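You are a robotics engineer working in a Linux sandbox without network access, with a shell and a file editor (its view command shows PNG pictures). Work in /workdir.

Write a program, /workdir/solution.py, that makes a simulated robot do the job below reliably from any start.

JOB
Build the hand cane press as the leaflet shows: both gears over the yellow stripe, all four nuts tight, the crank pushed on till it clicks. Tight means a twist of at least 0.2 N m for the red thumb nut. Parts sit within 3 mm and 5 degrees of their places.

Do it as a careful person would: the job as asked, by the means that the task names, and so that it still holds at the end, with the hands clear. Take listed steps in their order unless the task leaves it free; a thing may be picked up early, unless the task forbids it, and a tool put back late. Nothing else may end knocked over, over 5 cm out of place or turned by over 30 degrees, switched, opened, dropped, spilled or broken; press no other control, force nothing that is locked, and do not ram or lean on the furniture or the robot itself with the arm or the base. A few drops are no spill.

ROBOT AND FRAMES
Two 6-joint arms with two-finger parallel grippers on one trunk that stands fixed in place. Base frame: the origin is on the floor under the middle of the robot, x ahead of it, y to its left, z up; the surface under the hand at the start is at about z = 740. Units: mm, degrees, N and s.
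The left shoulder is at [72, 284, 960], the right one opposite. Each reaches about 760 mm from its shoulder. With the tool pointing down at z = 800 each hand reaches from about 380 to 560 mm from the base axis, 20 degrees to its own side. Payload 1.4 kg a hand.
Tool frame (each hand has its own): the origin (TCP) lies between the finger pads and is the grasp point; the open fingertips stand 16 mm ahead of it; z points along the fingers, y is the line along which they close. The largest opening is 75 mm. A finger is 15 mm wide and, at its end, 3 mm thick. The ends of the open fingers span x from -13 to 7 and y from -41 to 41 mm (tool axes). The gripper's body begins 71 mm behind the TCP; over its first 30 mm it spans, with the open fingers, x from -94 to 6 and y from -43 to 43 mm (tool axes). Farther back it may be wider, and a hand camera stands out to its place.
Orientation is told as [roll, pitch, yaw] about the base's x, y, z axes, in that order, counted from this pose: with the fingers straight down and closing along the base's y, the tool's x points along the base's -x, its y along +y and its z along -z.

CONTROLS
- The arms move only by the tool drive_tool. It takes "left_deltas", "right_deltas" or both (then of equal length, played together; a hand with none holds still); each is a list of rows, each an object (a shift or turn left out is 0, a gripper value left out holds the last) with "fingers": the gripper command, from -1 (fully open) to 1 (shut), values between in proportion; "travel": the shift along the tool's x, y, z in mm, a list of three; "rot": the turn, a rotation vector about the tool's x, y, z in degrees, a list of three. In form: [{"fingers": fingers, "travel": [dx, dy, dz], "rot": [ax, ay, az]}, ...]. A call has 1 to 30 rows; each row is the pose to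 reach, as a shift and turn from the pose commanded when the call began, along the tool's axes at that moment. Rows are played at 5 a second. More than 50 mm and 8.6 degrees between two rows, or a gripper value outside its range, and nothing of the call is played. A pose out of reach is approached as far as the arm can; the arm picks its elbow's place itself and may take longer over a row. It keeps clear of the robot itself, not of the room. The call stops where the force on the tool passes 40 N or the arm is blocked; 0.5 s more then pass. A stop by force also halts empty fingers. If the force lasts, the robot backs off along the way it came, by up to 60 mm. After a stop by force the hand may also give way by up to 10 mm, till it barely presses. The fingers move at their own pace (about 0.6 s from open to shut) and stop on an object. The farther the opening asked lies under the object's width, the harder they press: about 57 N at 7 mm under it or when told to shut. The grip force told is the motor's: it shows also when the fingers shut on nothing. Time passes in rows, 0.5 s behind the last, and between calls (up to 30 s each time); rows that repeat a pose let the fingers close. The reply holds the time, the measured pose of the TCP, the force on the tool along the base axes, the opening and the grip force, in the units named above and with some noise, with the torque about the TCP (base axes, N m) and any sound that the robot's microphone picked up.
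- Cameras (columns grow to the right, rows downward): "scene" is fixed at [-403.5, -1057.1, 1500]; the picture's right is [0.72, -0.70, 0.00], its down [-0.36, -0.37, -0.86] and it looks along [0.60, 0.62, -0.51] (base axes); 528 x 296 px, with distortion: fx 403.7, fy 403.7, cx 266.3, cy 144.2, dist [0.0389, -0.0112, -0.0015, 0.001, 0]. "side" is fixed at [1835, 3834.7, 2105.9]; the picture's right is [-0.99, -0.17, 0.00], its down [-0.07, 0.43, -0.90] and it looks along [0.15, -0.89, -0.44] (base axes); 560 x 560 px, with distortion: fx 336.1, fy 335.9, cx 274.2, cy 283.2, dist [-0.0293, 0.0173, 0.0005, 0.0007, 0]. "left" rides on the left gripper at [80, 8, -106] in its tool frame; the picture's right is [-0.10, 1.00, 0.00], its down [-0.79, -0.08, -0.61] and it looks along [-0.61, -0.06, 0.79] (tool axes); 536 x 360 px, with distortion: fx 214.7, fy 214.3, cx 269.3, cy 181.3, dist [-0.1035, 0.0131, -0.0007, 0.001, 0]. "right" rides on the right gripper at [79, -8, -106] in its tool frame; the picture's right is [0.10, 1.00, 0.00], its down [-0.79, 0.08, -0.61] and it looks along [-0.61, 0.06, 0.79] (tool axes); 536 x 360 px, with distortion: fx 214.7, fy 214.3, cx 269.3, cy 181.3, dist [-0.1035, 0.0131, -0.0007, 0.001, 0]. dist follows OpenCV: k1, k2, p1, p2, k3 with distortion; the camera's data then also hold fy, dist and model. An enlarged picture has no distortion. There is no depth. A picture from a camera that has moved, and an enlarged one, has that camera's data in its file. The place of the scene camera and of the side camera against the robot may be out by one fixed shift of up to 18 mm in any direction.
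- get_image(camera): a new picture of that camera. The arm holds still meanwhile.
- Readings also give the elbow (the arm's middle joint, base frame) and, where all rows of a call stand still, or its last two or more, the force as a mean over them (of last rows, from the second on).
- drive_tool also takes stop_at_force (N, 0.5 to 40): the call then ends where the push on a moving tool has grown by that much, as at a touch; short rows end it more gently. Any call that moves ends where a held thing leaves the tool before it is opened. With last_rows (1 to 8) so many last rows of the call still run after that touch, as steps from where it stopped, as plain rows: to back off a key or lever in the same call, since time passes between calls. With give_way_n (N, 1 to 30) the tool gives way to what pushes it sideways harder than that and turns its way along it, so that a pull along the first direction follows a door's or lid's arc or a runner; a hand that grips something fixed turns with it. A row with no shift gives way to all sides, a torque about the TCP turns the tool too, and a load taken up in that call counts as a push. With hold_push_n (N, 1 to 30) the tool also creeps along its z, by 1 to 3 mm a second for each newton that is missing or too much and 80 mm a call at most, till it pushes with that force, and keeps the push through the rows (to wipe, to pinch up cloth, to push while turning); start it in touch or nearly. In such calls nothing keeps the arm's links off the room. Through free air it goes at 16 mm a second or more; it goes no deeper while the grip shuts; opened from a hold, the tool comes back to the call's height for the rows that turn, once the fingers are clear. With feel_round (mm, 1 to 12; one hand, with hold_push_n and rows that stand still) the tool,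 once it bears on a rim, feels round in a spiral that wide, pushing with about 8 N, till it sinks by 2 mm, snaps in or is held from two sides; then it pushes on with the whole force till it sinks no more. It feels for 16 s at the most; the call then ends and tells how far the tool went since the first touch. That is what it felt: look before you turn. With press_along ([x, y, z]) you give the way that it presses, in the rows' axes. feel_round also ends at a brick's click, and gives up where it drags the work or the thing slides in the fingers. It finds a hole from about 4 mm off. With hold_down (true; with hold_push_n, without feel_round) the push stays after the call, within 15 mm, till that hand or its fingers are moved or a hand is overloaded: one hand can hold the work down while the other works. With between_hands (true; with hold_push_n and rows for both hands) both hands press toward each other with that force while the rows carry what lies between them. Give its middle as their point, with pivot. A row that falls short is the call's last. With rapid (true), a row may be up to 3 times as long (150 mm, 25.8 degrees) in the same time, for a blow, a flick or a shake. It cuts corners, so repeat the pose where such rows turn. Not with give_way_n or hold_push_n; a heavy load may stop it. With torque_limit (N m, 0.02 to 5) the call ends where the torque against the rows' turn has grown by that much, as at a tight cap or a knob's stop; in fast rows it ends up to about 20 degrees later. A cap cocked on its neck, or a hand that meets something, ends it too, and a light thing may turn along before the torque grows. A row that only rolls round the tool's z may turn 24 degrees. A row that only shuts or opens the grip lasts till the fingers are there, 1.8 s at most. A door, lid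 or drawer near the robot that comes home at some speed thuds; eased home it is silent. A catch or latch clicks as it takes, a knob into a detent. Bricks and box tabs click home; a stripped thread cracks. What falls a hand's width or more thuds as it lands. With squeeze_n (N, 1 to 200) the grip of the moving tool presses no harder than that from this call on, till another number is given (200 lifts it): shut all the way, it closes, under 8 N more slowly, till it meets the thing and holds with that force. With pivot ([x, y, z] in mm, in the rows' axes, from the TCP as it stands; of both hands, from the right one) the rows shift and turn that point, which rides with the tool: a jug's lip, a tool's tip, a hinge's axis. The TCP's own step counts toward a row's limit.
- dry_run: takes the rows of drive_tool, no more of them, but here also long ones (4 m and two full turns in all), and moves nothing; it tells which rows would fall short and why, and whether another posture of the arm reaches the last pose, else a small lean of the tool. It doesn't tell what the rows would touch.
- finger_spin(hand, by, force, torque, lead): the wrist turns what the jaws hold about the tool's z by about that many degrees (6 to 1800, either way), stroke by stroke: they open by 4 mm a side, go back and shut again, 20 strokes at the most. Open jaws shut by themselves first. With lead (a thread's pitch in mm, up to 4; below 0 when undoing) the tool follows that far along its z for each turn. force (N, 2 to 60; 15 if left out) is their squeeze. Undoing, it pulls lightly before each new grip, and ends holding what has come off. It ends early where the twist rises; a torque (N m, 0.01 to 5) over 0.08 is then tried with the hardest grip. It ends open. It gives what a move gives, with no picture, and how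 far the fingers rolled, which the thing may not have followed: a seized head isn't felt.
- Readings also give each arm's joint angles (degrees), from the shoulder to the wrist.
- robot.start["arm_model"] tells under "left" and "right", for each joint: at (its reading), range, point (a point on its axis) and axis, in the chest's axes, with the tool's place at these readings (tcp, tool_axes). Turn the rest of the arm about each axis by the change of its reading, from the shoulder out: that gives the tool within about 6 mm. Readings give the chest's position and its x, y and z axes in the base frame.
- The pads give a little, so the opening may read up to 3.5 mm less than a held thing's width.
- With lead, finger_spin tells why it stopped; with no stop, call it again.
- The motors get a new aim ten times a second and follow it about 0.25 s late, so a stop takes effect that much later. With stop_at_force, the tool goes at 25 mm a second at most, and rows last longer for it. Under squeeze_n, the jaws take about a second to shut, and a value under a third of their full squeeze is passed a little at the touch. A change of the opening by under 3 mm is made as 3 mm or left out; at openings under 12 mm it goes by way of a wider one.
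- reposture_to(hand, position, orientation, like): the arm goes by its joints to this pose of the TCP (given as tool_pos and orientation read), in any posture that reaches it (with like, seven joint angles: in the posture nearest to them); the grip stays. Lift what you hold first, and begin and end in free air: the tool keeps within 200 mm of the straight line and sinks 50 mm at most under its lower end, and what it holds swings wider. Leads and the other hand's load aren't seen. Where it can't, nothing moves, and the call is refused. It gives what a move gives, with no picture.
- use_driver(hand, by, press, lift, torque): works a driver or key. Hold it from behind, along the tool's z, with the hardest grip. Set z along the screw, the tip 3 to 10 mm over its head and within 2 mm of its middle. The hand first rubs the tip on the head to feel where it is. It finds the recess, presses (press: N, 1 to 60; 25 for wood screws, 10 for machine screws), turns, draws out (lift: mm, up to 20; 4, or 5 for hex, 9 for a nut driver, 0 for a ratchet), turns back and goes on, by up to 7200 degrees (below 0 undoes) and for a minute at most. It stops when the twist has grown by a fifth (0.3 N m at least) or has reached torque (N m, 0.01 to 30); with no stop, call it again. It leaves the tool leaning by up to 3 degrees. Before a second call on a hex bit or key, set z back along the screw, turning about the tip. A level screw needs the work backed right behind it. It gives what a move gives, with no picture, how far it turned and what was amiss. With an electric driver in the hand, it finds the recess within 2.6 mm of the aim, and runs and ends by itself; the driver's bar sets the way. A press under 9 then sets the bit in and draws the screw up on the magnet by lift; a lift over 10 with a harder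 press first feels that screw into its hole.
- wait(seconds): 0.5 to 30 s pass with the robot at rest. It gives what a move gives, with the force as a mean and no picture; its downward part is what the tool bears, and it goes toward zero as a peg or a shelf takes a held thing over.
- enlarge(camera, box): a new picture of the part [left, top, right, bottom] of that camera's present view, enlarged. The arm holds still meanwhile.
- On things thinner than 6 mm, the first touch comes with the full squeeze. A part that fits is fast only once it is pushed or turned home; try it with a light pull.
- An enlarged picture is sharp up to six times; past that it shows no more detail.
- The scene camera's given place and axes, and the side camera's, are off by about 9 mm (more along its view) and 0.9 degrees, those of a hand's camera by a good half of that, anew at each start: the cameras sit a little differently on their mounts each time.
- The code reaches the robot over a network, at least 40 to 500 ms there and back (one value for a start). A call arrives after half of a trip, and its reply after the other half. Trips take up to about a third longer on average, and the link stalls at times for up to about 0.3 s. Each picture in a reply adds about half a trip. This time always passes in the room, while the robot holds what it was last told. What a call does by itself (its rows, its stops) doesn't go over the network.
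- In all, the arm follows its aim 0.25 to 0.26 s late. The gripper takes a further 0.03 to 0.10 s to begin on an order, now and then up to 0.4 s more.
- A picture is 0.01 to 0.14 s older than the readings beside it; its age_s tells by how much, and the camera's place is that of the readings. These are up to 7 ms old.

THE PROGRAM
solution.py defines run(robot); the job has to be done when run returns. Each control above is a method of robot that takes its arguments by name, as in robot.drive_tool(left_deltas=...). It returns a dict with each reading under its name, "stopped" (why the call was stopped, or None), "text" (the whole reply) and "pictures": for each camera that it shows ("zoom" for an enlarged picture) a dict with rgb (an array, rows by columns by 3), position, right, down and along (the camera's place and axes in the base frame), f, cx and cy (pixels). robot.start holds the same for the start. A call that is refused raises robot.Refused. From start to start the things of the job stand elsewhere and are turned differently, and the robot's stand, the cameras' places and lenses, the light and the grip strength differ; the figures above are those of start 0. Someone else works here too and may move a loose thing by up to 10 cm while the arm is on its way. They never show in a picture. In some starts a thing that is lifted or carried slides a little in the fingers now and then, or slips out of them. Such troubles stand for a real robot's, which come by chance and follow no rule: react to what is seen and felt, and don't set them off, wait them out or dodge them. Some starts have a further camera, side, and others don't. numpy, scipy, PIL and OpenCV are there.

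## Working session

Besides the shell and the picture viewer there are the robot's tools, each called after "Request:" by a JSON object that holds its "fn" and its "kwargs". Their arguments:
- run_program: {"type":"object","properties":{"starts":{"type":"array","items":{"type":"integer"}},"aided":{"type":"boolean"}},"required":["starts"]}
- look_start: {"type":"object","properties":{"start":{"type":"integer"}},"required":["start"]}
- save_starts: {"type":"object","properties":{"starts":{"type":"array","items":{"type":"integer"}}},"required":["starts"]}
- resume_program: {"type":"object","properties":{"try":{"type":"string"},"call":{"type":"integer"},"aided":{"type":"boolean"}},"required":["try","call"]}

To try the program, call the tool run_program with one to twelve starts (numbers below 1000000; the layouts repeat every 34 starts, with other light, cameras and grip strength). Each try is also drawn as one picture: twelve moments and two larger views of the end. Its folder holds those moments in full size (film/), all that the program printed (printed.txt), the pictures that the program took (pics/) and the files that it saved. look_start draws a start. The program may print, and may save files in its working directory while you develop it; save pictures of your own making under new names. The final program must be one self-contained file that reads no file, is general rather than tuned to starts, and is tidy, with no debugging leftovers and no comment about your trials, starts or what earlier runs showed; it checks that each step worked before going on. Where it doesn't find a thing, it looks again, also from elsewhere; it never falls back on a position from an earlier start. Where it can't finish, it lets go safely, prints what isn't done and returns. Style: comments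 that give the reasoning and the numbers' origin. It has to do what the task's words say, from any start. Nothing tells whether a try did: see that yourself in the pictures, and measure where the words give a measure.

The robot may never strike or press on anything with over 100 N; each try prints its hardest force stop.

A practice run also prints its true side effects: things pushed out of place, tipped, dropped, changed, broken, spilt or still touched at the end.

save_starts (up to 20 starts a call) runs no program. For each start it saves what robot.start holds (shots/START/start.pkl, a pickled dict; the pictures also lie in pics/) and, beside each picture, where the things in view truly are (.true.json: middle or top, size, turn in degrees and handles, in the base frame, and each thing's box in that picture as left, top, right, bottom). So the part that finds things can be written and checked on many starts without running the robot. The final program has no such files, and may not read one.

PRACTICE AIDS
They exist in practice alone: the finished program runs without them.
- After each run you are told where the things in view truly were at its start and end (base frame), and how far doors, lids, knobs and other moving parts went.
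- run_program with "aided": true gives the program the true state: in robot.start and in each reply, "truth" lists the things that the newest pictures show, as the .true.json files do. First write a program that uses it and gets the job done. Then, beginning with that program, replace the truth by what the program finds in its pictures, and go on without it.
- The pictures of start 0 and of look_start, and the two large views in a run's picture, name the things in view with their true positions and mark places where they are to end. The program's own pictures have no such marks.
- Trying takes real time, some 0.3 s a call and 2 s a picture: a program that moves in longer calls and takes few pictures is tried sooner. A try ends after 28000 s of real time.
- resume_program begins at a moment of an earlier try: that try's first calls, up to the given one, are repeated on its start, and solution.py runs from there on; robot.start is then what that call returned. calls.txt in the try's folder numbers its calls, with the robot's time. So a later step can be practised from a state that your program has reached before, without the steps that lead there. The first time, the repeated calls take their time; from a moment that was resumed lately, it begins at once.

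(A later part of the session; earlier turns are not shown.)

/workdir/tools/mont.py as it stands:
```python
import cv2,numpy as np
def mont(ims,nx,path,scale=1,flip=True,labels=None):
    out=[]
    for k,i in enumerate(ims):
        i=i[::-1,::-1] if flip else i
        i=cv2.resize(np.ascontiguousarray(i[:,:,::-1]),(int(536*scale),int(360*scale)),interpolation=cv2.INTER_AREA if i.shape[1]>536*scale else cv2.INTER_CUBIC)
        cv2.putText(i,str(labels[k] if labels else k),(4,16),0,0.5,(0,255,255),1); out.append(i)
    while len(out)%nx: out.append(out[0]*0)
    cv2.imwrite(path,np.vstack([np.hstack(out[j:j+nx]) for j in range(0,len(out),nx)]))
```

```bash
cd /workdir; for s in 34 102 136 39 94; do echo == $s; grep -A1 -E " BED" runs/043_start$s/log.txt | grep -v '^--' | cut -c1-130 | head -20; done; echo; tail -40 runs/043_start90/log.txt | cut -c1-220; cat runs/043_start90/printed.txt | tail
```

```text
== 34
 280     BED slide 0 0 calls 80 [-2.2 -5.7 34.9] [-2.1  0.9 -1.5]
 280     TRUTH [432.0, -243.0] -135.00 juice[-1,-1,36]y-2t2 white[146,76,35]y25t0 black[144,-53,21]y-47t0
 290     BED feel 0 0 calls 5 [-3.8  6.  32.4] [ 7.4  2.2 -0.4]
 290     TRUTH [432.0, -243.0] -135.00 juice[-2,8,32]y0t8 white[146,76,35]y25t0 black[144,-53,21]y-47t0
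 335     BED slide 4 0 calls 40 [-2.1 -4.1 33.8] [-2.4  1.2 -1.3]
 335     TRUTH [432.0, -243.0] -135.00 juice[-2,-1,35]y-1t2 white[146,76,35]y25t0 black[144,-53,21]y-47t0
 343     BED feel 4 0 calls 3 [-2.5  1.8 32.3] [ 5.7  3.1 -0. ]
 343     TRUTH [432.0, -243.0] -135.00 juice[-1,3,32]y0t6 white[146,76,35]y25t0 black[144,-53,21]y-47t0
 388     BED slide -4 0 calls 40 [ -2.6 -10.2  35.2] [-2.5  1.3 -1.2]
 388     TRUTH [432.0, -243.0] -135.00 juice[-2,-6,36]y-1t2 white[146,76,35]y25t0 black[144,-53,21]y-47t0
 398     BED feel -4 0 calls 5 [-1.7 -3.3 32.6] [ 7.7  2.1 -0.1]
 398     TRUTH [432.0, -243.0] -135.00 juice[-1,-2,32]y0t8 white[146,76,35]y25t0 black[144,-53,21]y-47t0
 442     BED slide 3 2.50 calls 40 [-1.8 -4.3 33.7] [-2.5  1.3  0.9]
 442     TRUTH [432.0, -243.0] -135.00 juice[-1,-1,35]y1t2 white[146,76,35]y25t0 black[144,-53,21]y-47t0
== 102
 261     BED slide 0 0 calls 80 [-2.1 -4.9 36. ] [-1.3  0.6 -0.6]
 261     TRUTH [438.0, -250.0] -138.00 juice[-1,-1,37]y0t0 white[141,75,35]y28t0 black[146,-55,21]y-44t0
 268     BED feel 0 0 calls 3 [-1.   0.9 33.7] [3.9 0.4 2.6]
 268     TRUTH [438.0, -250.0] -138.00 juice[-1,1,34]y3t5 white[141,75,35]y28t0 black[146,-55,21]y-44t0
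 313     BED slide 4 0 calls 40 [-1.7 -0.9 34. ] [-2.1  1.  -1.3]
 313     TRUTH [438.0, -250.0] -138.00 juice[-2,3,35]y-1t0 white[141,75,35]y28t0 black[146,-55,21]y-44t0
 321     BED feel 4 0 calls 3 [-0.5 -1.7 34.6] [ 3.5 -1.8  1.8]
 321     TRUTH [438.0, -250.0] -138.00 juice[0,-1,35]y3t6 white[141,75,35]y28t0 black[146,-55,21]y-44t0
 365     BED slide -4 0 calls 40 [ -2.2 -10.4  36.4] [-1.7  0.4 -0.7]
 365     TRUTH [438.0, -250.0] -138.00 juice[-1,-7,38]y0t0 white[141,75,35]y28t0 black[146,-55,21]y-44t0
 375     BED feel -4 0 calls 5 [-1.1 -3.2 31.8] [6.7 1.  0.8]
 375     TRUTH [438.0, -250.0] -138.00 juice[0,-3,32]y1t8 white[141,75,35]y28t0 black[146,-55,21]y-44t0
== 136
 298     BED slide 0 0 calls 80 [-1.7 -5.8 35.5] [-2.4  1.1 -1.4]
 298     TRUTH [431.0, -240.0] -136.00 juice[-2,-2,36]y-1t2 white[146,82,35]y26t0 black[146,-48,21]y-46t0
 307     BED feel 0 0 calls 5 [-1.2  8.3 33.7] [8.9 2.6 2. ]
 307     TRUTH [431.0, -240.0] -136.00 juice[-1,9,33]y2t9 white[146,82,35]y26t0 black[146,-48,21]y-46t0
 351     BED slide 4 0 calls 40 [-1.8 -1.6 34.6] [-2.5  1.2 -1.1]
 351     TRUTH [431.0, -240.0] -136.00 juice[-1,1,35]y-1t2 white[146,82,35]y26t0 black[146,-48,21]y-46t0
 360     BED feel 4 0 calls 5 [ 0.   7.  32.5] [ 6.6  2.3 -1.4]
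 360     TRUTH [431.0, -240.0] -136.00 juice[0,7,32]y-1t7 white[146,82,35]y26t0 black[146,-48,21]y-46t0
== 39
 183     BED slide 0 0 calls 2 [-0.5 -0.4 28.7] [-0.1  0.3  0. ]
 183     TRUTH [442.0, 40.0] -90.00 juice[0,0,28]y-1t0 black[148,16,21]y-1t0
 191     BED feel 0 0 calls 3 [-1.5  4.7 33.4] [ 4.4 -1.1 -0.6]
 191     TRUTH [442.0, 40.0] -90.00 juice[0,4,33]y-2t4 black[148,16,21]y-1t0
 213     BED slide 4 0 calls 17 [-2.8  1.8 27.9] [-0.4  0.6 -0.1]
 213     TRUTH [442.0, 40.0] -90.00 juice[-1,1,28]y-1t1 black[148,16,21]y-1t0
 220     BED feel 4 0 calls 3 [ 1.3  8.9 32.3] [5.8 0.4 0.6]
 220     TRUTH [442.0, 40.0] -90.00 juice[1,9,32]y0t5 black[148,16,21]y-1t0
 258     BED slide -4 0 calls 33 [-1.3 -1.9 27.4] [0.3 0.9 0.4]
 258     TRUTH [442.0, 40.0] -90.00 juice[-2,-1,28]y0t0 black[148,16,21]y-1t0
 266     BED feel -4 0 calls 3 [-0.6 -2.  36.1] [ 2.5 -2.2 -0. ]
 266     TRUTH [442.0, 40.0] -90.00 juice[1,-3,37]y-1t4 black[148,16,21]y-1t0
 279     BED slide 3 2.50 calls 8 [-2.9  1.6 28.2] [-0.2  0.5  2.3]
 279     TRUTH [442.0, 40.0] -90.00 juice[-1,1,29]y1t1 black[148,16,21]y-1t0
 301     BED slide -1 0 calls 17 [-1.1  0.1 27.6] [ 0.2  0.7 -0.1]
 301     TRUTH [442.0, 40.0] -90.00 juice[-1,0,28]y-1t0 black[148,16,21]y-1t0
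== 94
 147     BED slide 0 0 calls 2 [-1.5 -1.8 28.2] [0.  0.6 0.1]
 147     TRUTH [427.0, 27.0] -87.00 juice[-1,-2,28]y0t1 white[143,63,35]y-75t0
 155     BED feel 0 0 calls 3 [-1.4  2.4 30.1] [ 0.2 -1.3  0. ]
 155     TRUTH [427.0, 27.0] -87.00 juice[0,1,30]y0t2 white[143,63,35]y-75t0
 169     BED slide 4 0 calls 9 [-3.4  0.  27.5] [-0.7  0.9  0.2]
 169     TRUTH [427.0, 27.0] -87.00 juice[-2,-2,28]y0t0 white[143,63,35]y-75t0
 177     BED feel 4 0 calls 3 [-0.5  7.4 32.9] [ 0.4  1.1 -0.5]
 177     TRUTH [427.0, 27.0] -87.00 juice[1,6,34]y-1t1 white[143,63,35]y-75t0
 203     BED slide -4 0 calls 22 [-2.3 -2.  28.4] [0.9 0.7 0.3]
 203     TRUTH [427.0, 27.0] -87.00 juice[-2,-2,30]y0t2 white[143,63,35]y-75t0
 211     BED feel -4 0 calls 3 [ 0.4 -2.6 33.4] [-1.2  0.5 -0.1]
 211     TRUTH [427.0, 27.0] -87.00 juice[0,-3,34]y0t1 white[143,63,35]y-75t0
 223     BED slide 3 2.50 calls 7 [-2.8  0.7 28.1] [0.  0.7 2.4]
 223     TRUTH [427.0, 27.0] -87.00 juice[-1,-1,29]y2t1 white[143,63,35]y-75t0
 230     BED slide -1 0 calls 2 [-2.5 -0.8 28.3] [0.3 0.5 0.4]
 230     TRUTH [427.0, 27.0] -87.00 juice[-2,-2,29]y0t1 white[143,63,35]y-75t0

 240     left arch [-11.4   7.1  90.   73.4  15.3  57.3] miss [-1.8  1.6  0.6 -0.1  0.2  0. ] dq [0.31, -0.25, 0.13, 0.38, 0.22, 0.25]
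 240     sight left T[432.9  77.5 740. ]
 241       fit ['frame'] 0.72 1143 [ 0.6 -2.2  1.7 -0.5 -0.1 -0.1]
 241     sight -> T[433.5  75.3 741.7]
 242     best pan 0.11 0.28 [ 0.8 -2.   1.8 -1.6  0.1  0.9]
 242     best pan 0.15 0.26 [ 0.5 -0.9  0.3 -1.8  1.9  3.8]
 242     undo pan>[ 0.  0. 28.]
 242     undo -> pan@[ 0.  0. 28.]
 242     search [432.9  77.5 740. ]
 242       overview left [432.9  77.5 740. ] 0 310 170
 243         left arch [-31.7  20.2  76.1  72.8  -0.3  -1.7] miss [ 0.8 -0.9 -1.4  0.  -0.2 -0.1] dq [-0.1, 0.12, 0.15, -0.38, -0.11, 0.01]
 244       overview -> .
 244       note_parts (.)
 244         hints [array([625.5,  36.3, 774.7])]
 244       note_parts -> ((),([625.5  36.3 774.7]))
 244       overview left [432.9  77.5 740. ] 30 310 170
 245         left arch [-35.9  23.9  70.7  76.4  -6.4 -35.4] miss [-0.   1.6 -0.2  0.2  0.2  0.3] dq [0.19, 0.1, -0.09, 0.33, -0.05, -0.13]
 246       overview -> .
 246       note_parts (.)
 246         hints [array([621.5, 120.2, 772.9]), array([615.6,  14.1, 775.9])]
 246       note_parts -> ((),([621.5 120.2 772.9],[615.6  14.1 775.9]))
 246       overview right [432.9  77.5 740. ] 0 310 170
 247         left arch [20. -8. 92. 78.  0.  0.] miss [-3.1  1.3  1.8 -0.2  0.2 -0.2] dq [0.67, -0.16, -0.33, 0.73, 0.43, 0.8]
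 248         right arch [44.7 18.2 69.6 71.3 -1.9 -4.9] miss [-0.9  2.8 -1.   0.1 -0.   0.5] dq [0.37, 0.16, 0.05, -0.3, -0.07, -0.07]
 249       overview -> .
 249       note_parts (.)
 249         hints [array([353. , 429.9, 760.7])]
 249       note_parts -> ((),([353.  429.9 760.7]))
 249     search -> False
 249   check_place -> None
 249 fit_one -> None
 249 TRUTH [438.0, 75.0] -87.00 
 249 stand_clear
 249   empty_hands
 249   empty_hands -> None
 249   empty_hands
 249   empty_hands -> None
 250   left arch [20. -8. 92. 78.  0.  0.] miss [-0.1  1.9 -1.4  0.   0.3  0.2] dq [0.33, 0.25, 0.09, -0.1, -0.08, 0.19]
 251   right arch [-20.  -8.  92.  78.   0.   0.] miss [-1.8  0.2  0.1 -0.2  0.2 -0.5] dq [0.09, -0.26, 0.18, 0.19, 0.41, 0.48]
 251 stand_clear -> None
```

```bash
cd /workdir; grep -n "PAN\b\|FRAME = \|def frame" src/40_models* src/70_kinds* src/80_grips* src/85_plan*; sed -n 1,200p src/40_models* | grep -n -i -B1 -A22 "FRAME\b" | head -120
```

```text
src/40_models.py:20:def frame_shape():
src/70_kinds.py:48:PAN = Kind('pan', 1, 0.6, pan_shape(), 'grey', 0.73, HALF_TURN, [UP, Y_AXIS])
src/70_kinds.py:60:SOUGHT = {kind: kind.count + (kind is SHORT) for kind in (FEED, CRANK, NUT, BRASS, SHORT, PAN, STRAINER, WHITE, BRIDGE, BLACK)}
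src/70_kinds.py:61:ROLLERS, BLOCKS, PLATES = (SHORT, LONG), (BRASS, WHITE, BLACK), (PAN, STRAINER, BRIDGE, FEED)
src/70_kinds.py:62:FRAME = frame_shape()
src/80_grips.py:98:give_grips(PAN, *[pinches((x, 0, 2), Y_AXIS, -UP, 56, range(-50, 51, 10), (5, 8), (x / 35) ** 2) for x in range(0, 45, 4)],
src/80_grips.py:130:    return [[Place(PAN, (0, 0, FLOOR_TOP + 13.6), [(0, -85, 156), (0, 0, 152), (0, 0, 75), (0, 0, 14)], [1, 2], 3, (12, 12))],
```

```bash
cd /workdir; sed -n 15,75p src/40_models*; sed -n 1,145p src/80_grips*; for s in 34 39 94; do grep -n -E "held|take ->|take " runs/043_start$s/log.txt | head -12 | cut -c1-200; done
```

```text
def face_circle(axis, place, radius, middle, facing, sides=16):
    return prism(axis, [place], circle(radius, middle, sides)), np.eye(3)['xyz'.index(axis)] * facing


def frame_shape():
    x = (CHEEK_X - 7.7, CHEEK_X + 7.7)
    post = prism('x', x, [(16.3, WALL_TOP), (41.7, WALL_TOP), (41.7, POST_TOP), (20.3, POST_TOP), (16.3, POST_TOP - 4)])
    stud = lathe('z', [(POST_TOP, 3.7), (STUD_TOP - 0.7, 3.7), (STUD_TOP, 3.2)], (CHEEK_X, STUD_Y), 16)
    pin = lathe('z', [(PIER_TOP, 3.7), (PIN_TOP - 3.9, 3.7), (PIN_TOP, 2)], (CHEEK_X, PIN_Y), 16)
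    wall = prism('x', x, [(-71.9, FLOOR_TOP), (72.4, FLOOR_TOP), (57.8, WALL_TOP), (-71.9, WALL_TOP)])
    pier = box(x, (-71.9, -41.7), (WALL_TOP, PIER_TOP))
    gusset = prism('x', x, [(41.7, WALL_TOP), (57.8, WALL_TOP), (41.7, 88.9)])
    cheek = mirrored([post, stud], 'y') + [pin, wall, pier, gusset]
    rails = mirrored([box((-30.4, 30.4), (28.2, 34), (FLOOR_TOP, 16.8))], 'y')
    stripe = prism('z', [FLOOR_TOP], [(-96.2, -75), (-77.6, -75), (-77.6, 75), (-96.2, 75)])
    shape = Shape(mirrored(cheek, 'x') + rails + [box((-99.3, 99.3), (-77.5, 77.5), (2.3, FLOOR_TOP))], [(stripe, UP)], 3.0)
    x, y, z = shape.points.T
    shape.plain = (z < np.where(y < -50, PIER_TOP, POST_TOP) + 0.1) & (x > -75)      # not steel, not the stripe
    return shape


def block_shape(half, saddle_up, saddle_down):
    """A web between the posts with a flange on each face, and half-round saddles for the shafts."""
    a = np.radians([0, 22.5, 45, 67.5, 90])
    ys, depths = [*(7.5 * np.sin(a)), 15.3], [*(7.5 * np.cos(a)), 0]
    slices = [prism('x', (-12.6, 12.6), [(ys[k], z) for k in (i, i + 1) for z in
                                        (half - saddle_up * depths[k], saddle_down * depths[k] - half)])
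              for i in range(5)]
    return Shape(mirrored(slices + mirrored([box((8.7, 12.6), (15.3, 19.9), (-half, half))], 'x'), 'y'), pitch=1.0)


def bridge_shape():
    """Its long edges say nothing of where it ends, so the holes get many samples."""
    holes = [face_circle('z', 6.8 * s, 5, (0, STUD_Y * t), s, 40) for s in (1, -1) for t in (1, -1)]
    return Shape([box((-11, 11), (-43.9, 43.9), (-6.8, 6.8))], holes, 2.2, shiny=True)


def nut_shape():
    """A red body with twelve ribs on a brass boss. Its distance is told from its size, so the ribs count."""
    rib = np.array([(12.2, -3.27), (13.5, 0), (12.2, 3.27)])
    ribs = [prism('z', (-4, 8), np.vstack([rib, -rib])) @ rot('z', a) for a in range(0, 180, 30)]
    bore = [face_circle('z', 8 * s, 4.1, (0, 0), s) for s in (1, -1)]
    shape = Shape(ribs + [lathe('z', [(-8, 7.8), (-4, 7.8)], sides=24)], bore, 1.0)
    shape.plain = shape.points[:, 2] > -4.1
    shape.sharp &= np.abs(shape.tangents[:, 2]) < 0.5      # the ribs are shaded as if round
    return shape


def feed_shape():
    holes = [face_circle('z', z, 5, (CHEEK_X * t, 0), s) for s, z in ((1, -7.4), (-1, -12)) for t in (1, -1)]
    fins = mirrored([box((18.1, 23.8), (-15.3, 15.3), (-7.4, 11.3))], 'x')
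    return Shape([box((-74, 74), (-15.3, 15.3), (-12, -7.4))] + fins, holes, 1.5)


def pan_shape():
    def wall(low, high):
        return np.array([(*p, -13.3) for p in low] + [(*p, 13.3) for p in high])
    side = wall(itertools.product((-52.8, 52.8), (26.2, 27.3)), itertools.product((-54, 54), (27.3, 28.4)))
    end = wall(itertools.product((51.7, 52.8), (-27.3, 27.3)), itertools.product((52.9, 54), (-28.4, 28.4)))
    floor = box((-52.8, 52.8), (-27.3, 27.3), (-13.3, -12))
# ----------------------------------------------------------------------------
# The room that a hand takes up, the grips on each kind of part, and the parts' places
# ----------------------------------------------------------------------------
PLAY = 5.0        # room between each open finger and the part
AMPLE = 8.0       # more clearance than this makes no difference


def hand_samples():
    """Points on one finger, and on the rest of the hand, each with the margin it needs as a fourth column."""
    tip = prism('z', [16], [(-6, 0), (6, 0), (6, 3), (-6, 3)])      # the fingertips stand 16 mm ahead of the TCP
    first, *others = finger_pieces(0)
    end, root = Shape([np.vstack([tip, first]), others[0]], pitch=4), Shape(others[1:], pitch=9)
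    finger = [np.vstack([s.points[s.sharp], s.skin]) for s in (end, root)]
    finger = np.vstack([np.c_[p, np.full(len(p), margin)] for p, margin in zip(finger, (0.5, 1.5))])
    body = Shape([box((-91, 4), (-40, 40), (-98, -70))], pitch=9)
    rack = box(np.linspace(-91, 3, 12), np.linspace(-36, 36, 9), [-69])      # close enough together to meet a stud
    wrist = lathe('z', [(z, 22) for z in range(-110, -200, -15)], (-44, 0), 10)
    bracket, camera = np.linspace((-20, 0, -124), (80, 0, -116), 12), [(86, y, -114) for y in (-8, 8)]
    rest = [(np.vstack([body.points, body.skin, rack]), 5), (wrist, 12), (bracket, 8), (camera, 14)]
    return finger, np.vstack([np.c_[p, np.full(len(p), margin)] for p, margin in rest])


FINGER_SAMPLES, BODY_SAMPLES = hand_samples()
HAND_SAMPLES = np.vstack([FINGER_SAMPLES, FINGER_SAMPLES * (1, -1, 1, 1), BODY_SAMPLES]).astype(np.float32)
HAND_OPENS = np.repeat(np.float32([0.5, -0.5, 0]), [len(FINGER_SAMPLES), len(FINGER_SAMPLES), len(BODY_SAMPLES)])
# A few of its outermost points, for a quick test against the table.
HAND_CORNERS = np.insert(np.vstack([prism('y', (-5, 5), [(7, 17), (-7, 17), (-15.5, 4), (96, -114)]),
                                    box((-96, 8), (-44, 44), (-102, -66))]), 3, 1, axis=1)


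def hand_points(tools, openings):
    tools = np.asarray(tools, np.float32)
    points = HAND_SAMPLES[:, :3] @ tools[:, :3, :3].transpose(0, 2, 1) + tools[:, None, :3, 3]
    return points + (np.float32(openings).reshape(-1, 1) * HAND_OPENS)[..., None] * tools[:, None, :3, 1]


def room(points, margins, solids):
    """For each row of points, the least distance to the solids less the points' margins, at most AMPLE."""
    out = np.full(len(points), AMPLE)
    reach = AMPLE + margins
    for shape, T in solids:
        corners = apply(T, shape.probes)
        rows, columns = np.nonzero(points[..., 2] - reach < corners[:, 2].max())
        near = points[rows, columns]
        for k in (0, 1):
            keep = np.abs(near[:, k] - corners[:, k].mean()) < np.ptp(corners[:, k]) / 2 + reach[columns]
            rows, columns, near = rows[keep], columns[keep], near[keep]
        for i in range(0, len(rows), 20000):
            part = slice(i, i + 20000)
            np.minimum.at(out, rows[part], shape.distance(apply(inv(T), near[part])) - margins[columns[part]])
    return out


def pinches(point, across, down, width, angles, backs, cost=0.0):
    """Grips that close along across, at point. The fingers point along down, turned about across by each
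    of the angles; the TCP stays so many mm (backs) short of the point. Each is (tool pose, width, cost)."""
    for a, (rank, back), side in itertools.product(angles, enumerate(backs), (1, -1)):
        y, z = side * np.array(across), from_rotvec(np.array(across) * a) @ down
        yield pose(point - back * z, np.array([np.cross(y, z), y, z]).T), width, cost + 0.6 * rank


def give_grips(kind, *families):
    """Keeps the grips that differ and in which only the pads touch the part. kind.grips[i, j] is grip i on twin j."""
    tools, widths, costs = [np.array(a) for a in zip(*itertools.chain(*families))]
    free = room(hand_points(tools, widths + 4), HAND_SAMPLES[:, 3], [(kind.shape, np.eye(4))]) > 0
    kept = []
    for i in np.flatnonzero(free):
        if not kept or np.abs((kind.twins @ tools[i])[:, None] - tools[kept]).max((2, 3)).min() > 0.01:
            kept.append(i)
    kind.grips, kind.widths, kind.grip_costs = kind.twins @ tools[kept][:, None], widths[kept], costs[kept]


def block_grips(half):
    """Across the faces, as it goes between the posts; or across a flange, to stand it up.

    To tip it over, the hand leans one way for taking it and the other way for setting it down; with
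    its body toward the table, it can lean by little more than 35 degrees.
    """
    return (pinches((0, 0, half - 10), X_AXIS, -UP, 25, range(-180, 180, 10), (2, 6, 10, 14)),
            pinches((10.6, 0, half - 13.8), Y_AXIS, -X_AXIS, 40, range(-105, 106, 15), (0, 4), 2),
            *[pinches((9, 0, z), Y_AXIS, -X_AXIS, 40, np.arange(-65, 66, 5), (4, 8), 3) for z in (half - 6, 6 - half)])


def roller_grips():
    """Across the body. The gear draws the centre of weight some 10 mm its way."""
    return [pinches((x, 0, 0), Y_AXIS, -UP, 49, range(-50, 51, 10), (2,), ((x + 10) / 25) ** 2) for x in range(-40, 41, 10)]


for block, half in ((BRASS, 13.8), (WHITE, 26.8), (BLACK, 12.8)):
    give_grips(block, *block_grips(half))
for roller in ROLLERS:
    give_grips(roller, *roller_grips())
give_grips(NUT, pinches((0, 0, 3), Y_AXIS, -UP, 26, range(-180, 180, 10), (6, 8)))
give_grips(BRIDGE, *[pinches((0, y, 3), X_AXIS, -UP, 22, range(-70, 71, 10), (6, 8.5, 11), y / 10) for y in (0, 15)],
           pinches((6, 0, 0), UP, -X_AXIS, 13.6, range(-60, 61, 15), (8, 11), 10))      # for one that stands on its side
give_grips(FEED, pinches((0, 0, 3), X_AXIS, -UP, 48, range(-70, 71, 10), (5, 7.5)),
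           pinches((21, 0, 0), Y_AXIS, -UP, 31, range(-180, 180, 15), (3, 6, 10), 2))
give_grips(PAN, *[pinches((x, 0, 2), Y_AXIS, -UP, 56, range(-50, 51, 10), (5, 8), (x / 35) ** 2) for x in range(0, 45, 4)],
           pinches((53.3, 0, 6), X_AXIS, -UP, 1.1, range(-60, 61, 10), (6, 9), 3))
give_grips(STRAINER, pinches((0, 0, 7), X_AXIS, -UP, 40, range(-60, 61, 10), (8.5, 11)),
           pinches((0, 0, 7), Y_AXIS, -UP, 3, range(-50, 51, 10), (8.5, 11), 1))
give_grips(CRANK, *[pinches((x, 0, 0), rot('x', a) @ Y_AXIS, -X_AXIS, 25, range(-120, 121, 15), [back], x / 3 - 5)
                    for a in range(0, 180, 30) for x, back in ((15, 4), (18, 6), (19, 9))],
           pinches((12, 0, 0), X_AXIS, -UP, 24, range(-150, 151, 15), (3, 6), 3),
           *[pinches((36, 0, -73), a, -X_AXIS, 20, range(-135, 136, 15), (5, 8), 4) for a in (Y_AXIS, UP)])


class Place:
    """Where a part belongs, in press axes. way: the offsets from there along which it comes in, the farthest
    first; the hand looks and corrects at those listed in stations. drop: how far it may slide down by itself.
    lean: by how many degrees it is tipped about x at each offset, and spin: by how many for good."""

    def __init__(self, kind, where, way, stations, drop=0.0, lean=(), spin=0):
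        self.kind, self.pose, self.stations, self.drop = kind, pose(where, rot('x', spin)), stations, drop
        self.way = [pose(np.add(where, offset), rot('x', spin + a))
                    for offset, a in itertools.zip_longest(way, lean, fillvalue=0)]
        self.part, self.done = None, False
        self.turns = 0.0      # how far a nut has been screwed on here


def from_above(kind, where, mouths, drop=0.0):
    """mouths: the heights of its underside at which to look; it starts clear of the studs."""
    foot = where[2] + kind.lowest(np.eye(3))
    return Place(kind, where, [(0, 0, z - foot) for z in (STUD_TOP + 22, *mouths)], range(1, len(mouths) + 1), drop)


def leaflet():
    """The leaflet's steps in their order, each a list of places. The heights stack up from the parts' sizes."""
    sides, mouth = (CHEEK_X, -CHEEK_X), POST_TOP + 6
    return [[Place(PAN, (0, 0, FLOOR_TOP + 13.6), [(0, -85, 156), (0, 0, 152), (0, 0, 75), (0, 0, 14)], [1, 2], 3, (12, 12))],
            [from_above(STRAINER, (0, 0, FLOOR_TOP + 14), (mouth + 4, FLOOR_TOP + 35, FLOOR_TOP + 8), 3)],
            [from_above(BRASS, (x, 0, WALL_TOP + 15), (mouth,), 60) for x in sides],
            [from_above(SHORT, (0, 0, WALL_TOP + 29.5), (mouth, WALL_TOP + 32), 3)],
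            [from_above(WHITE, (x, 0, WALL_TOP + 56), (mouth,), 30) for x in sides],
            [from_above(LONG, (0, 0, WALL_TOP + 83), (mouth, WALL_TOP + 86), 3)],
            [from_above(BLACK, (x, 0, WALL_TOP + 96), (mouth,), 22) for x in sides],
            [from_above(BRIDGE, (x, 0, POST_TOP + 7.5), (STUD_TOP + 5,), 3) for x in sides],
            [from_above(NUT, (x, y, POST_TOP + 22), (STUD_TOP + 4,)) for y in (STUD_Y, -STUD_Y) for x in sides],
            [Place(FEED, (0, PIN_Y, PIER_TOP + 12.5), [(0, -35, 110), (0, -35, 30), (0, -2, 23)], [2], 3)],
            # The roller turns, so one of these will do for the crank; best with its arm hanging down.
            [Place(CRANK, (86, 0, WALL_TOP + 83), [(45, 0, 40), (45, 0, 0), (23, 0, 0)], [2], spin=a)
             for a in range(-90, 121, 30)]]


123:  52     take nut@[ 363.6 -333.2  753.5] -1 .
139:  60     take -> (30,12)
211: 106       !! drive_tool stopped in row 1 (left hand): the held thing left the tool; the commanded pose is now the measured one stopped in row 1 (left hand): the held thing left the tool; the comm
297: 147         take pan@[676. -37. 762.] -1 .
312: 155         take -> (370,1)
326: 162       take pan@[ 541.7 -388.4  754.8] -1 .
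339: 169       take -> (472,0)
759: 394     !! drive_tool stopped in row 3 (right hand): it sank and bears again, or is held from two sides; the commanded pose is now the measured one the right tool went since the first touch: [-2.
898:    hand.rattle(seat @ turn('z', (0, 0, 1.5, -1.5)[k % 4] * (k > 7)) @ inv(hand.held), force * seat[:3, 1] - 3 * UP)
183:  84     take black block@[471.4 -71.2 758.3] -1 .
205:  93     take -> (104,0)
288: 136       take pan@[500.8 351.3 761.5] 1 .
305: 146       take -> (472,1)
122:  52     take nut@[ 367.2 -101.6  756. ] 1 .
137:  61     take -> (71,0)
211: 102       take pan@[466.4 336.7 761.7] 1 .
228: 111       take -> (472,1)
```

```bash
cd /workdir; grep -n -E "MISHAP|BED|TRUTH|STOP|stop|take|undo" runs/043_start90/log.txt | cut -c1-220 | head -50; cat tools/pm.py; cat tools/dev.py | head -60
```

```text
173:  82     take nut@[440.7 -27.  752.2] 1 .
189:  91     take -> (71,0)
263: 132       take pan@[351.3 418.8 759.2] 1 .
273: 140         !! drive_tool stopped in row 1 (left hand): the force on the tool passed its limit at 40 N (the readings are from after the stop); the commanded pose is now the measured one stopped in row 1 (left hand):
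285: 144       take -> (472,1)
371: 177     BED slide 0 0 calls 2 [-3.2 -3.7 23.6] [-0.8  0.6 -0.1]
372: 177     TRUTH [438.0, 75.0] -87.00 
377: 184     BED feel 0 0 calls 3 [ 3.1  5.2 24.2] [-0.5 -0.5  0.2]
378: 184     TRUTH [438.0, 75.0] -87.00 
386: 191     BED slide 4 0 calls 2 [-3.1 -1.3 23.2] [-1.   1.1  0. ]
387: 191     TRUTH [438.0, 75.0] -87.00 
392: 199     BED feel 4 0 calls 3 [ 3.5  9.  23.9] [-0.5 -0.1  0.2]
393: 199     TRUTH [438.0, 75.0] -87.00 
401: 206     BED slide -4 0 calls 2 [-2.7 -8.5 23.6] [-0.8  0.9  0.1]
402: 206     TRUTH [438.0, 75.0] -87.00 
407: 213     BED feel -4 0 calls 3 [ 4.8  1.1 24.5] [ 2.1  1.  -0.4]
408: 213     TRUTH [438.0, 75.0] -87.00 
416: 220     BED slide 3 2.50 calls 2 [-3.  -1.3 23.3] [-0.7  0.7  2.6]
417: 220     TRUTH [438.0, 75.0] -87.00 
425: 227     BED slide -1 0 calls 2 [-2.6 -5.6 23.3] [-0.9  0.9  0.1]
426: 227     TRUTH [438.0, 75.0] -87.00 
455: 242     undo pan>[ 0.  0. 28.]
456: 242     undo -> pan@[ 0.  0. 28.]
480: 249 TRUTH [438.0, 75.0] -87.00 
# pm.py RUN_startN idx idx ... | a-b[:step]  -> view/a.png : montage of the program's own pictures (upright)
import sys,glob,cv2,numpy as np,os
d='/workdir/runs/'+sys.argv[1]+'/pics/'
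have=sorted(int(os.path.basename(f).split('_')[0]) for f in glob.glob(d+'*_zoom.png'))
want=[]
for a in sys.argv[2:]:
    if '-' in a:
        r,_,s=a.partition(':'); lo,hi=map(int,r.split('-')); want+=[n for n in have if lo<=n<=hi][::int(s or 1)]
    else: want.append(int(a))
W,H=int(os.environ.get('W',256)),int(os.environ.get('H',190)); cols=1280//W
tiles=[]
for n in want:
    im=cv2.imread(d+f'{n:03d}_zoom.png')[::-1,::-1]; s=min(W/im.shape[1],H/im.shape[0]); im=cv2.resize(im,None,fx=s,fy=s,interpolation=cv2.INTER_AREA)
    t=np.zeros((H,W,3),np.uint8); t[:im.shape[0],:im.shape[1]]=im[:H,:W]; cv2.putText(t,str(n),(3,14),0,0.5,(0,255,255),2); tiles.append(t)
while len(tiles)%cols: tiles.append(np.zeros((H,W,3),np.uint8))
cv2.imwrite('/workdir/view/a.png',np.vstack([np.hstack(tiles[i:i+cols]) for i in range(0,len(tiles),cols)])); print(len(want),'of',len(have),have[-1])
import sys,pickle,glob,time,os
os.environ['OPENBLAS_NUM_THREADS']='1'
sys.path.insert(0,'/workdir/tools')
from mont import mont
import numpy as np, cv2
np.set_printoptions(precision=2,suppress=True,linewidth=200)
def load_src(upto='99',g=None):
    g={} if g is None else g
    for f in sorted(glob.glob('/workdir/src/*.py')):
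        if f.split('/')[-1][:2]<=upto: exec(compile(open(f).read(),f,'exec'),g)
    def overlay(pic,S,T,im=None,col=(255,0,255),screens=(),gamma=0.8):
        if im is None: im=(255*np.clip(pic.rgb/255,0,1)**gamma).astype(np.uint8)
        k,_=S.seen_edges(g['apply'](g['inv'](T),pic.eye)); X=g['apply'](T,S.points[k]); X=X[pic.shows(X,screens)]
        for a,b in pic.project(X)[0].round().astype(int): cv2.circle(im,(int(a),int(b)),0,col)
        return im
    g['overlay']=overlay
    return g
def data(run):
    D=pickle.load(open(f'/workdir/runs/{run}/data.pkl','rb'))
    if os.path.exists(f'/workdir/runs/{run}/cal.pkl'): D.update(pickle.load(open(f'/workdir/runs/{run}/cal.pkl','rb')))
    for s in D['log']:
        if s['pic']['rgb'].ndim<3: s['pic']['rgb']=cv2.imdecode(s['pic']['rgb'],1)
    return D
def mont(ims,nx,path='/workdir/view/a.png',w=400,h=280,flip=True,labels=None):
    out=[]
    for k,i in enumerate(ims):
        i=i[::-1,::-1] if flip else i
        if i.ndim==2: i=np.dstack([i]*3)
        s=min(w/i.shape[1],h/i.shape[0]); j=cv2.resize(np.ascontiguousarray(i[:,:,::-1]),None,fx=s,fy=s,interpolation=cv2.INTER_AREA if s<1 else cv2.INTER_CUBIC)[:h,:w]
        c=np.zeros((h,w,3),np.uint8); c[:j.shape[0],:j.shape[1]]=j
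        cv2.putText(c,str(labels[k] if labels else k),(4,14),0,0.45,(0,255,255),1); out.append(c)
    while len(out)%nx: out.append(out[0]*0)
    cv2.imwrite(path,np.vstack([np.hstack(out[j:j+nx]) for j in range(0,len(out),nx)]))
def shapefit(g,build,P,free,views,iters=3,reaches=(4,3),prior=2.0,pitch=2.0,plain=None,colour=None,minsc=0.45,most=600):
    # views: [pic,T,stiffness,belief,screens]
    for it in range(iters):
        S=g['Shape'](*build(P),pitch=pitch)
        if plain: S.plain=plain(S.points)
        dC=[]
        for n in free:
            pc,mk=build({**P,n:P[n]+1e-3}); dC.append((np.vstack(list(pc)+[m for m,_ in mk])-S.corners)/1e-3)
        dC=np.array(dC); A=np.eye(len(free))/prior**2; b=np.zeros(len(free)); sc=[]
        for v in views:
            T,s,e=g['fit'](v[0],S,v[1],v[2],reaches,colour,v[4],v[3],most); sc.append(s)
            if s<minsc: continue
            step=g['gap'](v[1]*0+T,T); v[1]=T
            e=g['Edges'](v[0],S,T,reaches[-1],colour,v[4],most); pull=g['gap'](T,v[3]); e.solve([1.3,1.0],v[2],pull); k=e.index
            dX=(dC[:,S.ends[k,0]]*(1-S.part[k])+dC[:,S.ends[k,1]]*S.part[k])@T[:3,:3].T
            Jp=(dX*e.J[:,:3]).sum(2).T; w=e.trust; Hi=np.linalg.inv(e.information+v[2]); B=(Jp.T*w)@e.J
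            A+=(Jp.T*w)@Jp-B@Hi@B.T; b+=(Jp.T*w)@e.aim-B@Hi@((e.J.T*w)@e.aim+v[2]@pull)
        d=np.linalg.solve(A,b)
        for n,x in zip(free,d): P[n]=P[n]+1.3*x
    sd=np.sqrt(np.diag(np.linalg.inv(A)))
    print(' '.join(f'{n}={P[n]:.2f}' for n,s in zip(free,sd)),'| score',np.mean(sc).round(3),len(sc))
    return S
RUNS=sorted(r.split('/')[-2] for r in glob.glob('/workdir/runs/01[3-6]_*/data.pkl'))
def truth_of(run):
    from truth import load
    return load(int(run.split('start')[1])%34)
def picture(g,D,s):
```

```bash
cd /workdir; sed -n 255,372p runs/043_start90/log.txt | cut -c1-260
```

```text
 132     view_frame -> True
 132   review_frame -> None
 132 draw_near -> None
 132 empty_hands
 132 empty_hands -> None
 132 fit_one (pan>[ 0.  0. 28.])
 132   put_in (pan>[ 0.  0. 28.])
 132     fetch (pan>[ 0.  0. 28.])
 132       take pan@[351.3 418.8 759.2] 1 .
 133         right arch [-20.  -8.  92.  78.   0.   0.] miss [-2.2  0.1 -1.3 -0.1  0.3 -0.2] dq [0.0, -0.36, 0.58, -0.03, 0.28, 0.11]
 134         left arch [ 21.7  17.1 122.1  38.2  -0.7  -0.4] miss [ 0.9 -4.1 -0.4  0.2 -0.2  0.3] dq [-0.81, -0.26, 0.44, -0.41, -0.17, -1.09]
 134         inspect left pan@[351.3 418.8 759.2]
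 135           best feed plate 0.85 0.81 [ 2.7 -0.7 -1.8  1.8 -7.  -0.3]
 136           best pan 0.83 1.00 [-1.5  0.4  2.6 -1.   3.4  0.5]
 136         inspect -> True
 137         left glide [313.8 402.7 829.4] miss [-1.4 -2.5  0.2  0.   0.5 -0.2] F [-5.5 -3.7  1.1] open 75.00
 138         left glide [313.4 403.6 769.5] miss [-0.3 -1.3 -2.5  0.   0.1 -0.1] F [ 3.6 -0.1  0.9] open 75.00
 139         left settle [313.4 403.6 769.5] miss [-1.2 -0.2 -1.9  0.1  0.3  0.1] F [-2.   1.1 -1.2] open 75.00
 140         !! drive_tool stopped in row 1 (left hand): the force on the tool passed its limit at 40 N (the readings are from after the stop); the commanded pose is now the measured one stopped in row 1 (left hand): the force on the tool passed its limit at 4
 142         left grip 0 -> 58.50 1.9 moved [-0.  -0.4  0.2 -0.2 -0.1  0. ]
 143         left glide [312.2 403.  827.7] miss [ 0.9  0.1  4.5 -0.1 -0.1  0. ] F [-0.3 -0.5 -3.1] open 58.20
 143         check_hold left
 144           best pan 0.22 0.73 [-0.3 -0.5  2.5  1.6 -2.7 -0.1]
 144           best pan 0.32 0.80 [-0.5 -1.4 -4.7 -2.8  3.1 -1.2]
 144           best pan 0.14 0.77 [-1.5 -0.6  2.4 -1.1  2.  -0. ]
 144           best pan 0.18 0.75 [-1.4 -1.4  2.4 -0.1  0.8 -1.3]
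 144           best pan 0.15 0.67 [-1.7 -0.9  3.1  1.5 -3.   0.3]
 144           best pan 0.22 0.73 [-0.3 -0.5  2.5  1.6 -2.7 -0.1]
 144           best pan 0.19 0.73 [ 1.1  0.5  2.1  2.7 -7.2 -0.7]
 144         check_hold -> False
 144       take -> (472,1)
 144     fetch -> (left,pan>[ 0.  0. 28.],0.00)
 144     insert left pan>[ 0.  0. 28.] 0.00
 145       left arch [-42.2  13.9 101.7  56.2  -8.7  45.2] miss [ 1.4 -1.1  0.3 -0.7  0.2  0.5] dq [0.34, 0.14, -0.38, -0.07, 0.61, -0.26]
 145       sight left T[432.9  77.5 740. ]
 146         fit ['frame'] 0.75 775 [-2.9 -3.3  2.4 -0.6  0.3 -0.6]
 146       sight -> T[430.1  74.2 742.4]
 146       check_hold left T[430.1  74.2 742.4]
 147         best pan 0.19 0.80 [-0.   0.  -0.6  0.4 -0.3 -0.2]
 147         best pan 0.20 0.74 [ 0.2  1.2  0.1  0.2 -1.1 -0.2]
 147         best pan 0.16 0.97 [ 1.4 -1.3  0.9 -0.1  0.   1.6]
 147         best pan 0.16 0.73 [ 0.6  0.3 -0.3  1.4  0.7  0.4]
 147         best pan 0.16 0.67 [ 0.5 -1.1 -0.8 -1.9  0.2 -1.3]
 147         best pan 0.20 0.80 [ 0.1  0.  -0.3  0.1 -0.2 -0.1]
 147         best pan 0.17 0.76 [ 0.4 -0.   0.1 -3.   0.2 -0.8]
 147       check_hold -> False
 148       left glide [427.8 121.3 927. ] miss [ 0.3  0.3  1.3 -0.2 -0.1  0. ] F [-6.2  3.4 -1.4] open 58.20
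 148       line_up left pan>[ 0.  0. 28.] T[  0.   0. 180.] T[430.1  74.2 742.4]
 148         sight left T[430.1  74.2 742.4] 2.50
 149           fit ['frame'] 0.70 664 [ 1.1  1.7 -1.3  0.   0.4  0.4]
 149         sight -> T[431.2  75.9 741.1]
 149         check_hold left T[431.2  75.9 741.1]
 150           best pan 0.27 0.78 [ 0.4  1.1 -0.6  0.9 -0.3  1.1]
 150           best pan 0.26 0.59 [ 0.9  0.8 -1.5 -2.9 -0.2 -0.2]
 150           best pan 0.29 0.65 [ 0.1 -1.3 -1.2 -1.7 -0.1  0.5]
 150           best pan 0.17 0.88 [ 0.1 -1.  -1.3  2.9  1.5 -0.9]
 150           best pan 0.21 0.72 [ 0.7 -3.  -0.6 -1.2  1.   0.5]
 150           best pan 0.29 0.80 [ 0.6  1.8 -1.4  2.6  0.7  2. ]
 150           best pan 0.23 0.78 [ 1.  -1.7 -1.6 -2.8 -1.3  0.9]
 150         check_hold -> False
 151         left settle [429.8 123.  925.8] miss [ 0.6  0.4  0.8 -0.2 -0.2  0.1] F [ 2.1 -0.2 -0.7] open 58.20
 151       line_up -> T[431.2  75.9 741.1]
 151       HELD line_up [ -0.3   0.6 181. ] [12.2 -0.2  0.1] F [ 2.1 -0.2 -0.7]
 151       advance left T[433.2  77.7 921.1] T[432.3  77.  844.1]
 152         left glide [429.8 122.9 914.8] miss [-1.3 -1.2  0.9 -0.2  0.1  0. ] F [-8.4  4.8 -2.1] open 58.20
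 153         left glide [429.9 122.8 903.8] miss [ 1.2 -2.5  1.9 -0.1 -0.3 -0.3] F [-2.1  0.2 -0.5] open 58.20
 154         left glide [429.9 122.7 892.9] miss [-1.1 -1.5  0.9  0.  -0.1 -0. ] F [-4.2  1.8  0.3] open 58.20
 155         left glide [429.9 122.6 881.9] miss [ 0.4 -0.9  2.1 -0.4 -0.4 -0. ] F [-0.7 -1.3  1.1] open 58.20
 156         left glide [430.  122.5 870.9] miss [-0.4 -0.8  3.4 -0.4 -0.1 -0.1] F [-2.7  0.8  0.2] open 58.20
 157         left rattle [430.  122.5 870.9] miss [-4.   2.  -1.9  0.7  0.9 -0. ] F [ 3.5 -2.4  0.7] open 58.20
 158         left glide [430.  122.4 859.9] miss [ 1.5 -2.1  1.5 -0.2 -0.3 -0.2] F [-6.8  4.4 -1.1] open 58.20
 159         left glide [430.  122.3 848.9] miss [ 0.7 -1.1  1.3 -0.3  0.  -0.3] F [-2.4  0.3  0. ] open 58.20
 159       advance -> True
 159       line_up left pan>[ 0.  0. 28.] T[  0.   0. 103.] T[431.2  75.9 741.1]
 159         sight left T[431.2  75.9 741.1] 2.50
 160           fit ['frame'] 0.73 634 [ 0.6  0.1  0.3 -0.1 -0.3  0.2]
 160         sight -> T[431.8  76.  741.5]
 160         check_hold left T[431.8  76.  741.5]
 161           best pan 0.12 0.41 [-0.5 -0.3 -0.1  0.7 -0.3  0.1]
 161           best pan 0.11 0.54 [0.2 1.9 2.2 0.7 0.4 2.1]
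 161           best pan 0.11 0.48 [-0.8  4.1  1.8  3.2 -0.8 -0.6]
 161           best pan 0.10 0.36 [-0.3  0.5  1.1  1.8 -0.1 -0.3]
 161           best pan 0.11 0.41 [-0.4  3.8  2.9  2.4  0.3 -0.1]
 161           best pan 0.14 0.40 [-0.3  0.9  2.6  0.1 -0.3 -0.4]
 161           best pan 0.11 0.40 [-0.1  0.2  3.6  2.   0.2 -0.4]
 161         check_hold -> False
 162         left settle [429.8 122.5 849.2] miss [-0.4  0.4 -1.  -0.1  0.1  0.2] F [ 2.8 -2.1 -0.4] open 58.20
 162       line_up -> T[431.8  76.  741.5]
 162       HELD line_up [ -0.4  -0.2 102.1] [-0.2 -0.1  0.2] F [ 2.8 -2.1 -0.4]
 162       advance left T[432.3  77.2 844.4] T[432.   76.5 783.5]
 163         left glide [429.8 122.4 839. ] miss [ 0.5  0.1  2.1  0.  -0.3  0. ] F [0.3 0.4 3.1] open 58.20
 164         left glide [429.7 122.3 828.8] miss [ 0.7 -0.1  1.7 -0.2 -0.3  0. ] F [-1.3  1.8  1.4] open 58.20
 165         left glide [429.7 122.2 818.7] miss [-0.1  0.4  1.3 -0.2 -0.3  0. ] F [ 0.9 -0.7  1.1] open 58.20
 166         left glide [429.6 122.1 808.5] miss [ 0.8 -0.6  2.4 -0.2 -0.4  0. ] F [-0.3 -0.6  1.8] open 58.20
 167         left glide [429.6 121.9 798.3] miss [ 1.4 -0.6  2.4 -0.2 -0.4  0. ] F [0.3 0.2 0.9] open 58.20
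 168         left glide [429.5 121.8 788.2] miss [ 0.9 -0.2  1.4 -0.2 -0.4  0. ] F [-0.7  0.7  1.7] open 58.20
 168       advance -> True
 168       line_up left pan>[ 0.  0. 28.] T[ 0.  0. 42.] T[431.8  76.  741.5]
 168         sight left T[431.8  76.  741.5] 2.50
 169           fit ['frame'] 0.82 454 [-1.1 -0.9  0.   0.2 -0.3 -0.3]
 169         sight -> T[430.7  75.1 741.5]
 169         check_hold left T[430.7  75.1 741.5]
 170           best pan 0.04 0.22 [-0.  0.  0. -0. -0.  0.]
 170         check_hold -> False
 173         left settle [428.5 120.7 788.4] miss [-0.6 -0.6  0.6  0.1 -0.  -0.1] F [-5.6  4.4 -0.1] open 58.20
 173       line_up -> T[430.7  75.1 741.5]
 173       HELD line_up [ 0.6 -0.8 42.5] [ 0.1  0.1 -0.1] F [-5.6  4.4 -0.1]
 173       advance left T[430.7  75.4 783.5] T[430.7  75.3 774.5]
 174         left glide [428.5 120.6 779.4] miss [ 0.8  0.6 -0.5 -0.2 -0.3  0.1] F [-5.4  2.3  2.9] open 58.20
 174       advance -> True
 174     insert -> T[430.7  75.1 741.5]
 174     HELD insert [-0.6  0.9 32.7] [ 0.3 -0.2  0.1] F [-5.4  2.3  2.9]
 174     bed_pan left pan>[ 0.  0. 28.] T[430.7  75.1 741.5]
 175       left rattle [428.5 120.6 774.4] miss [-2.9  2.5 -4.7  0.4  0.6 -0. ] F [-2.2 -0.1  0.6] open 58.00
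 176       left rattle [428.5 120.6 774.4] miss [-4.1  3.5 -4.   0.6  0.7 -0. ] F [ 4.6 -3.  -0.1] open 58.00
 176     bed_pan -> None
 177     BED slide 0 0 calls 2 [-3.2 -3.7 23.6] [-0.8  0.6 -0.1]
 177     TRUTH [438.0, 75.0] -87.00 
```

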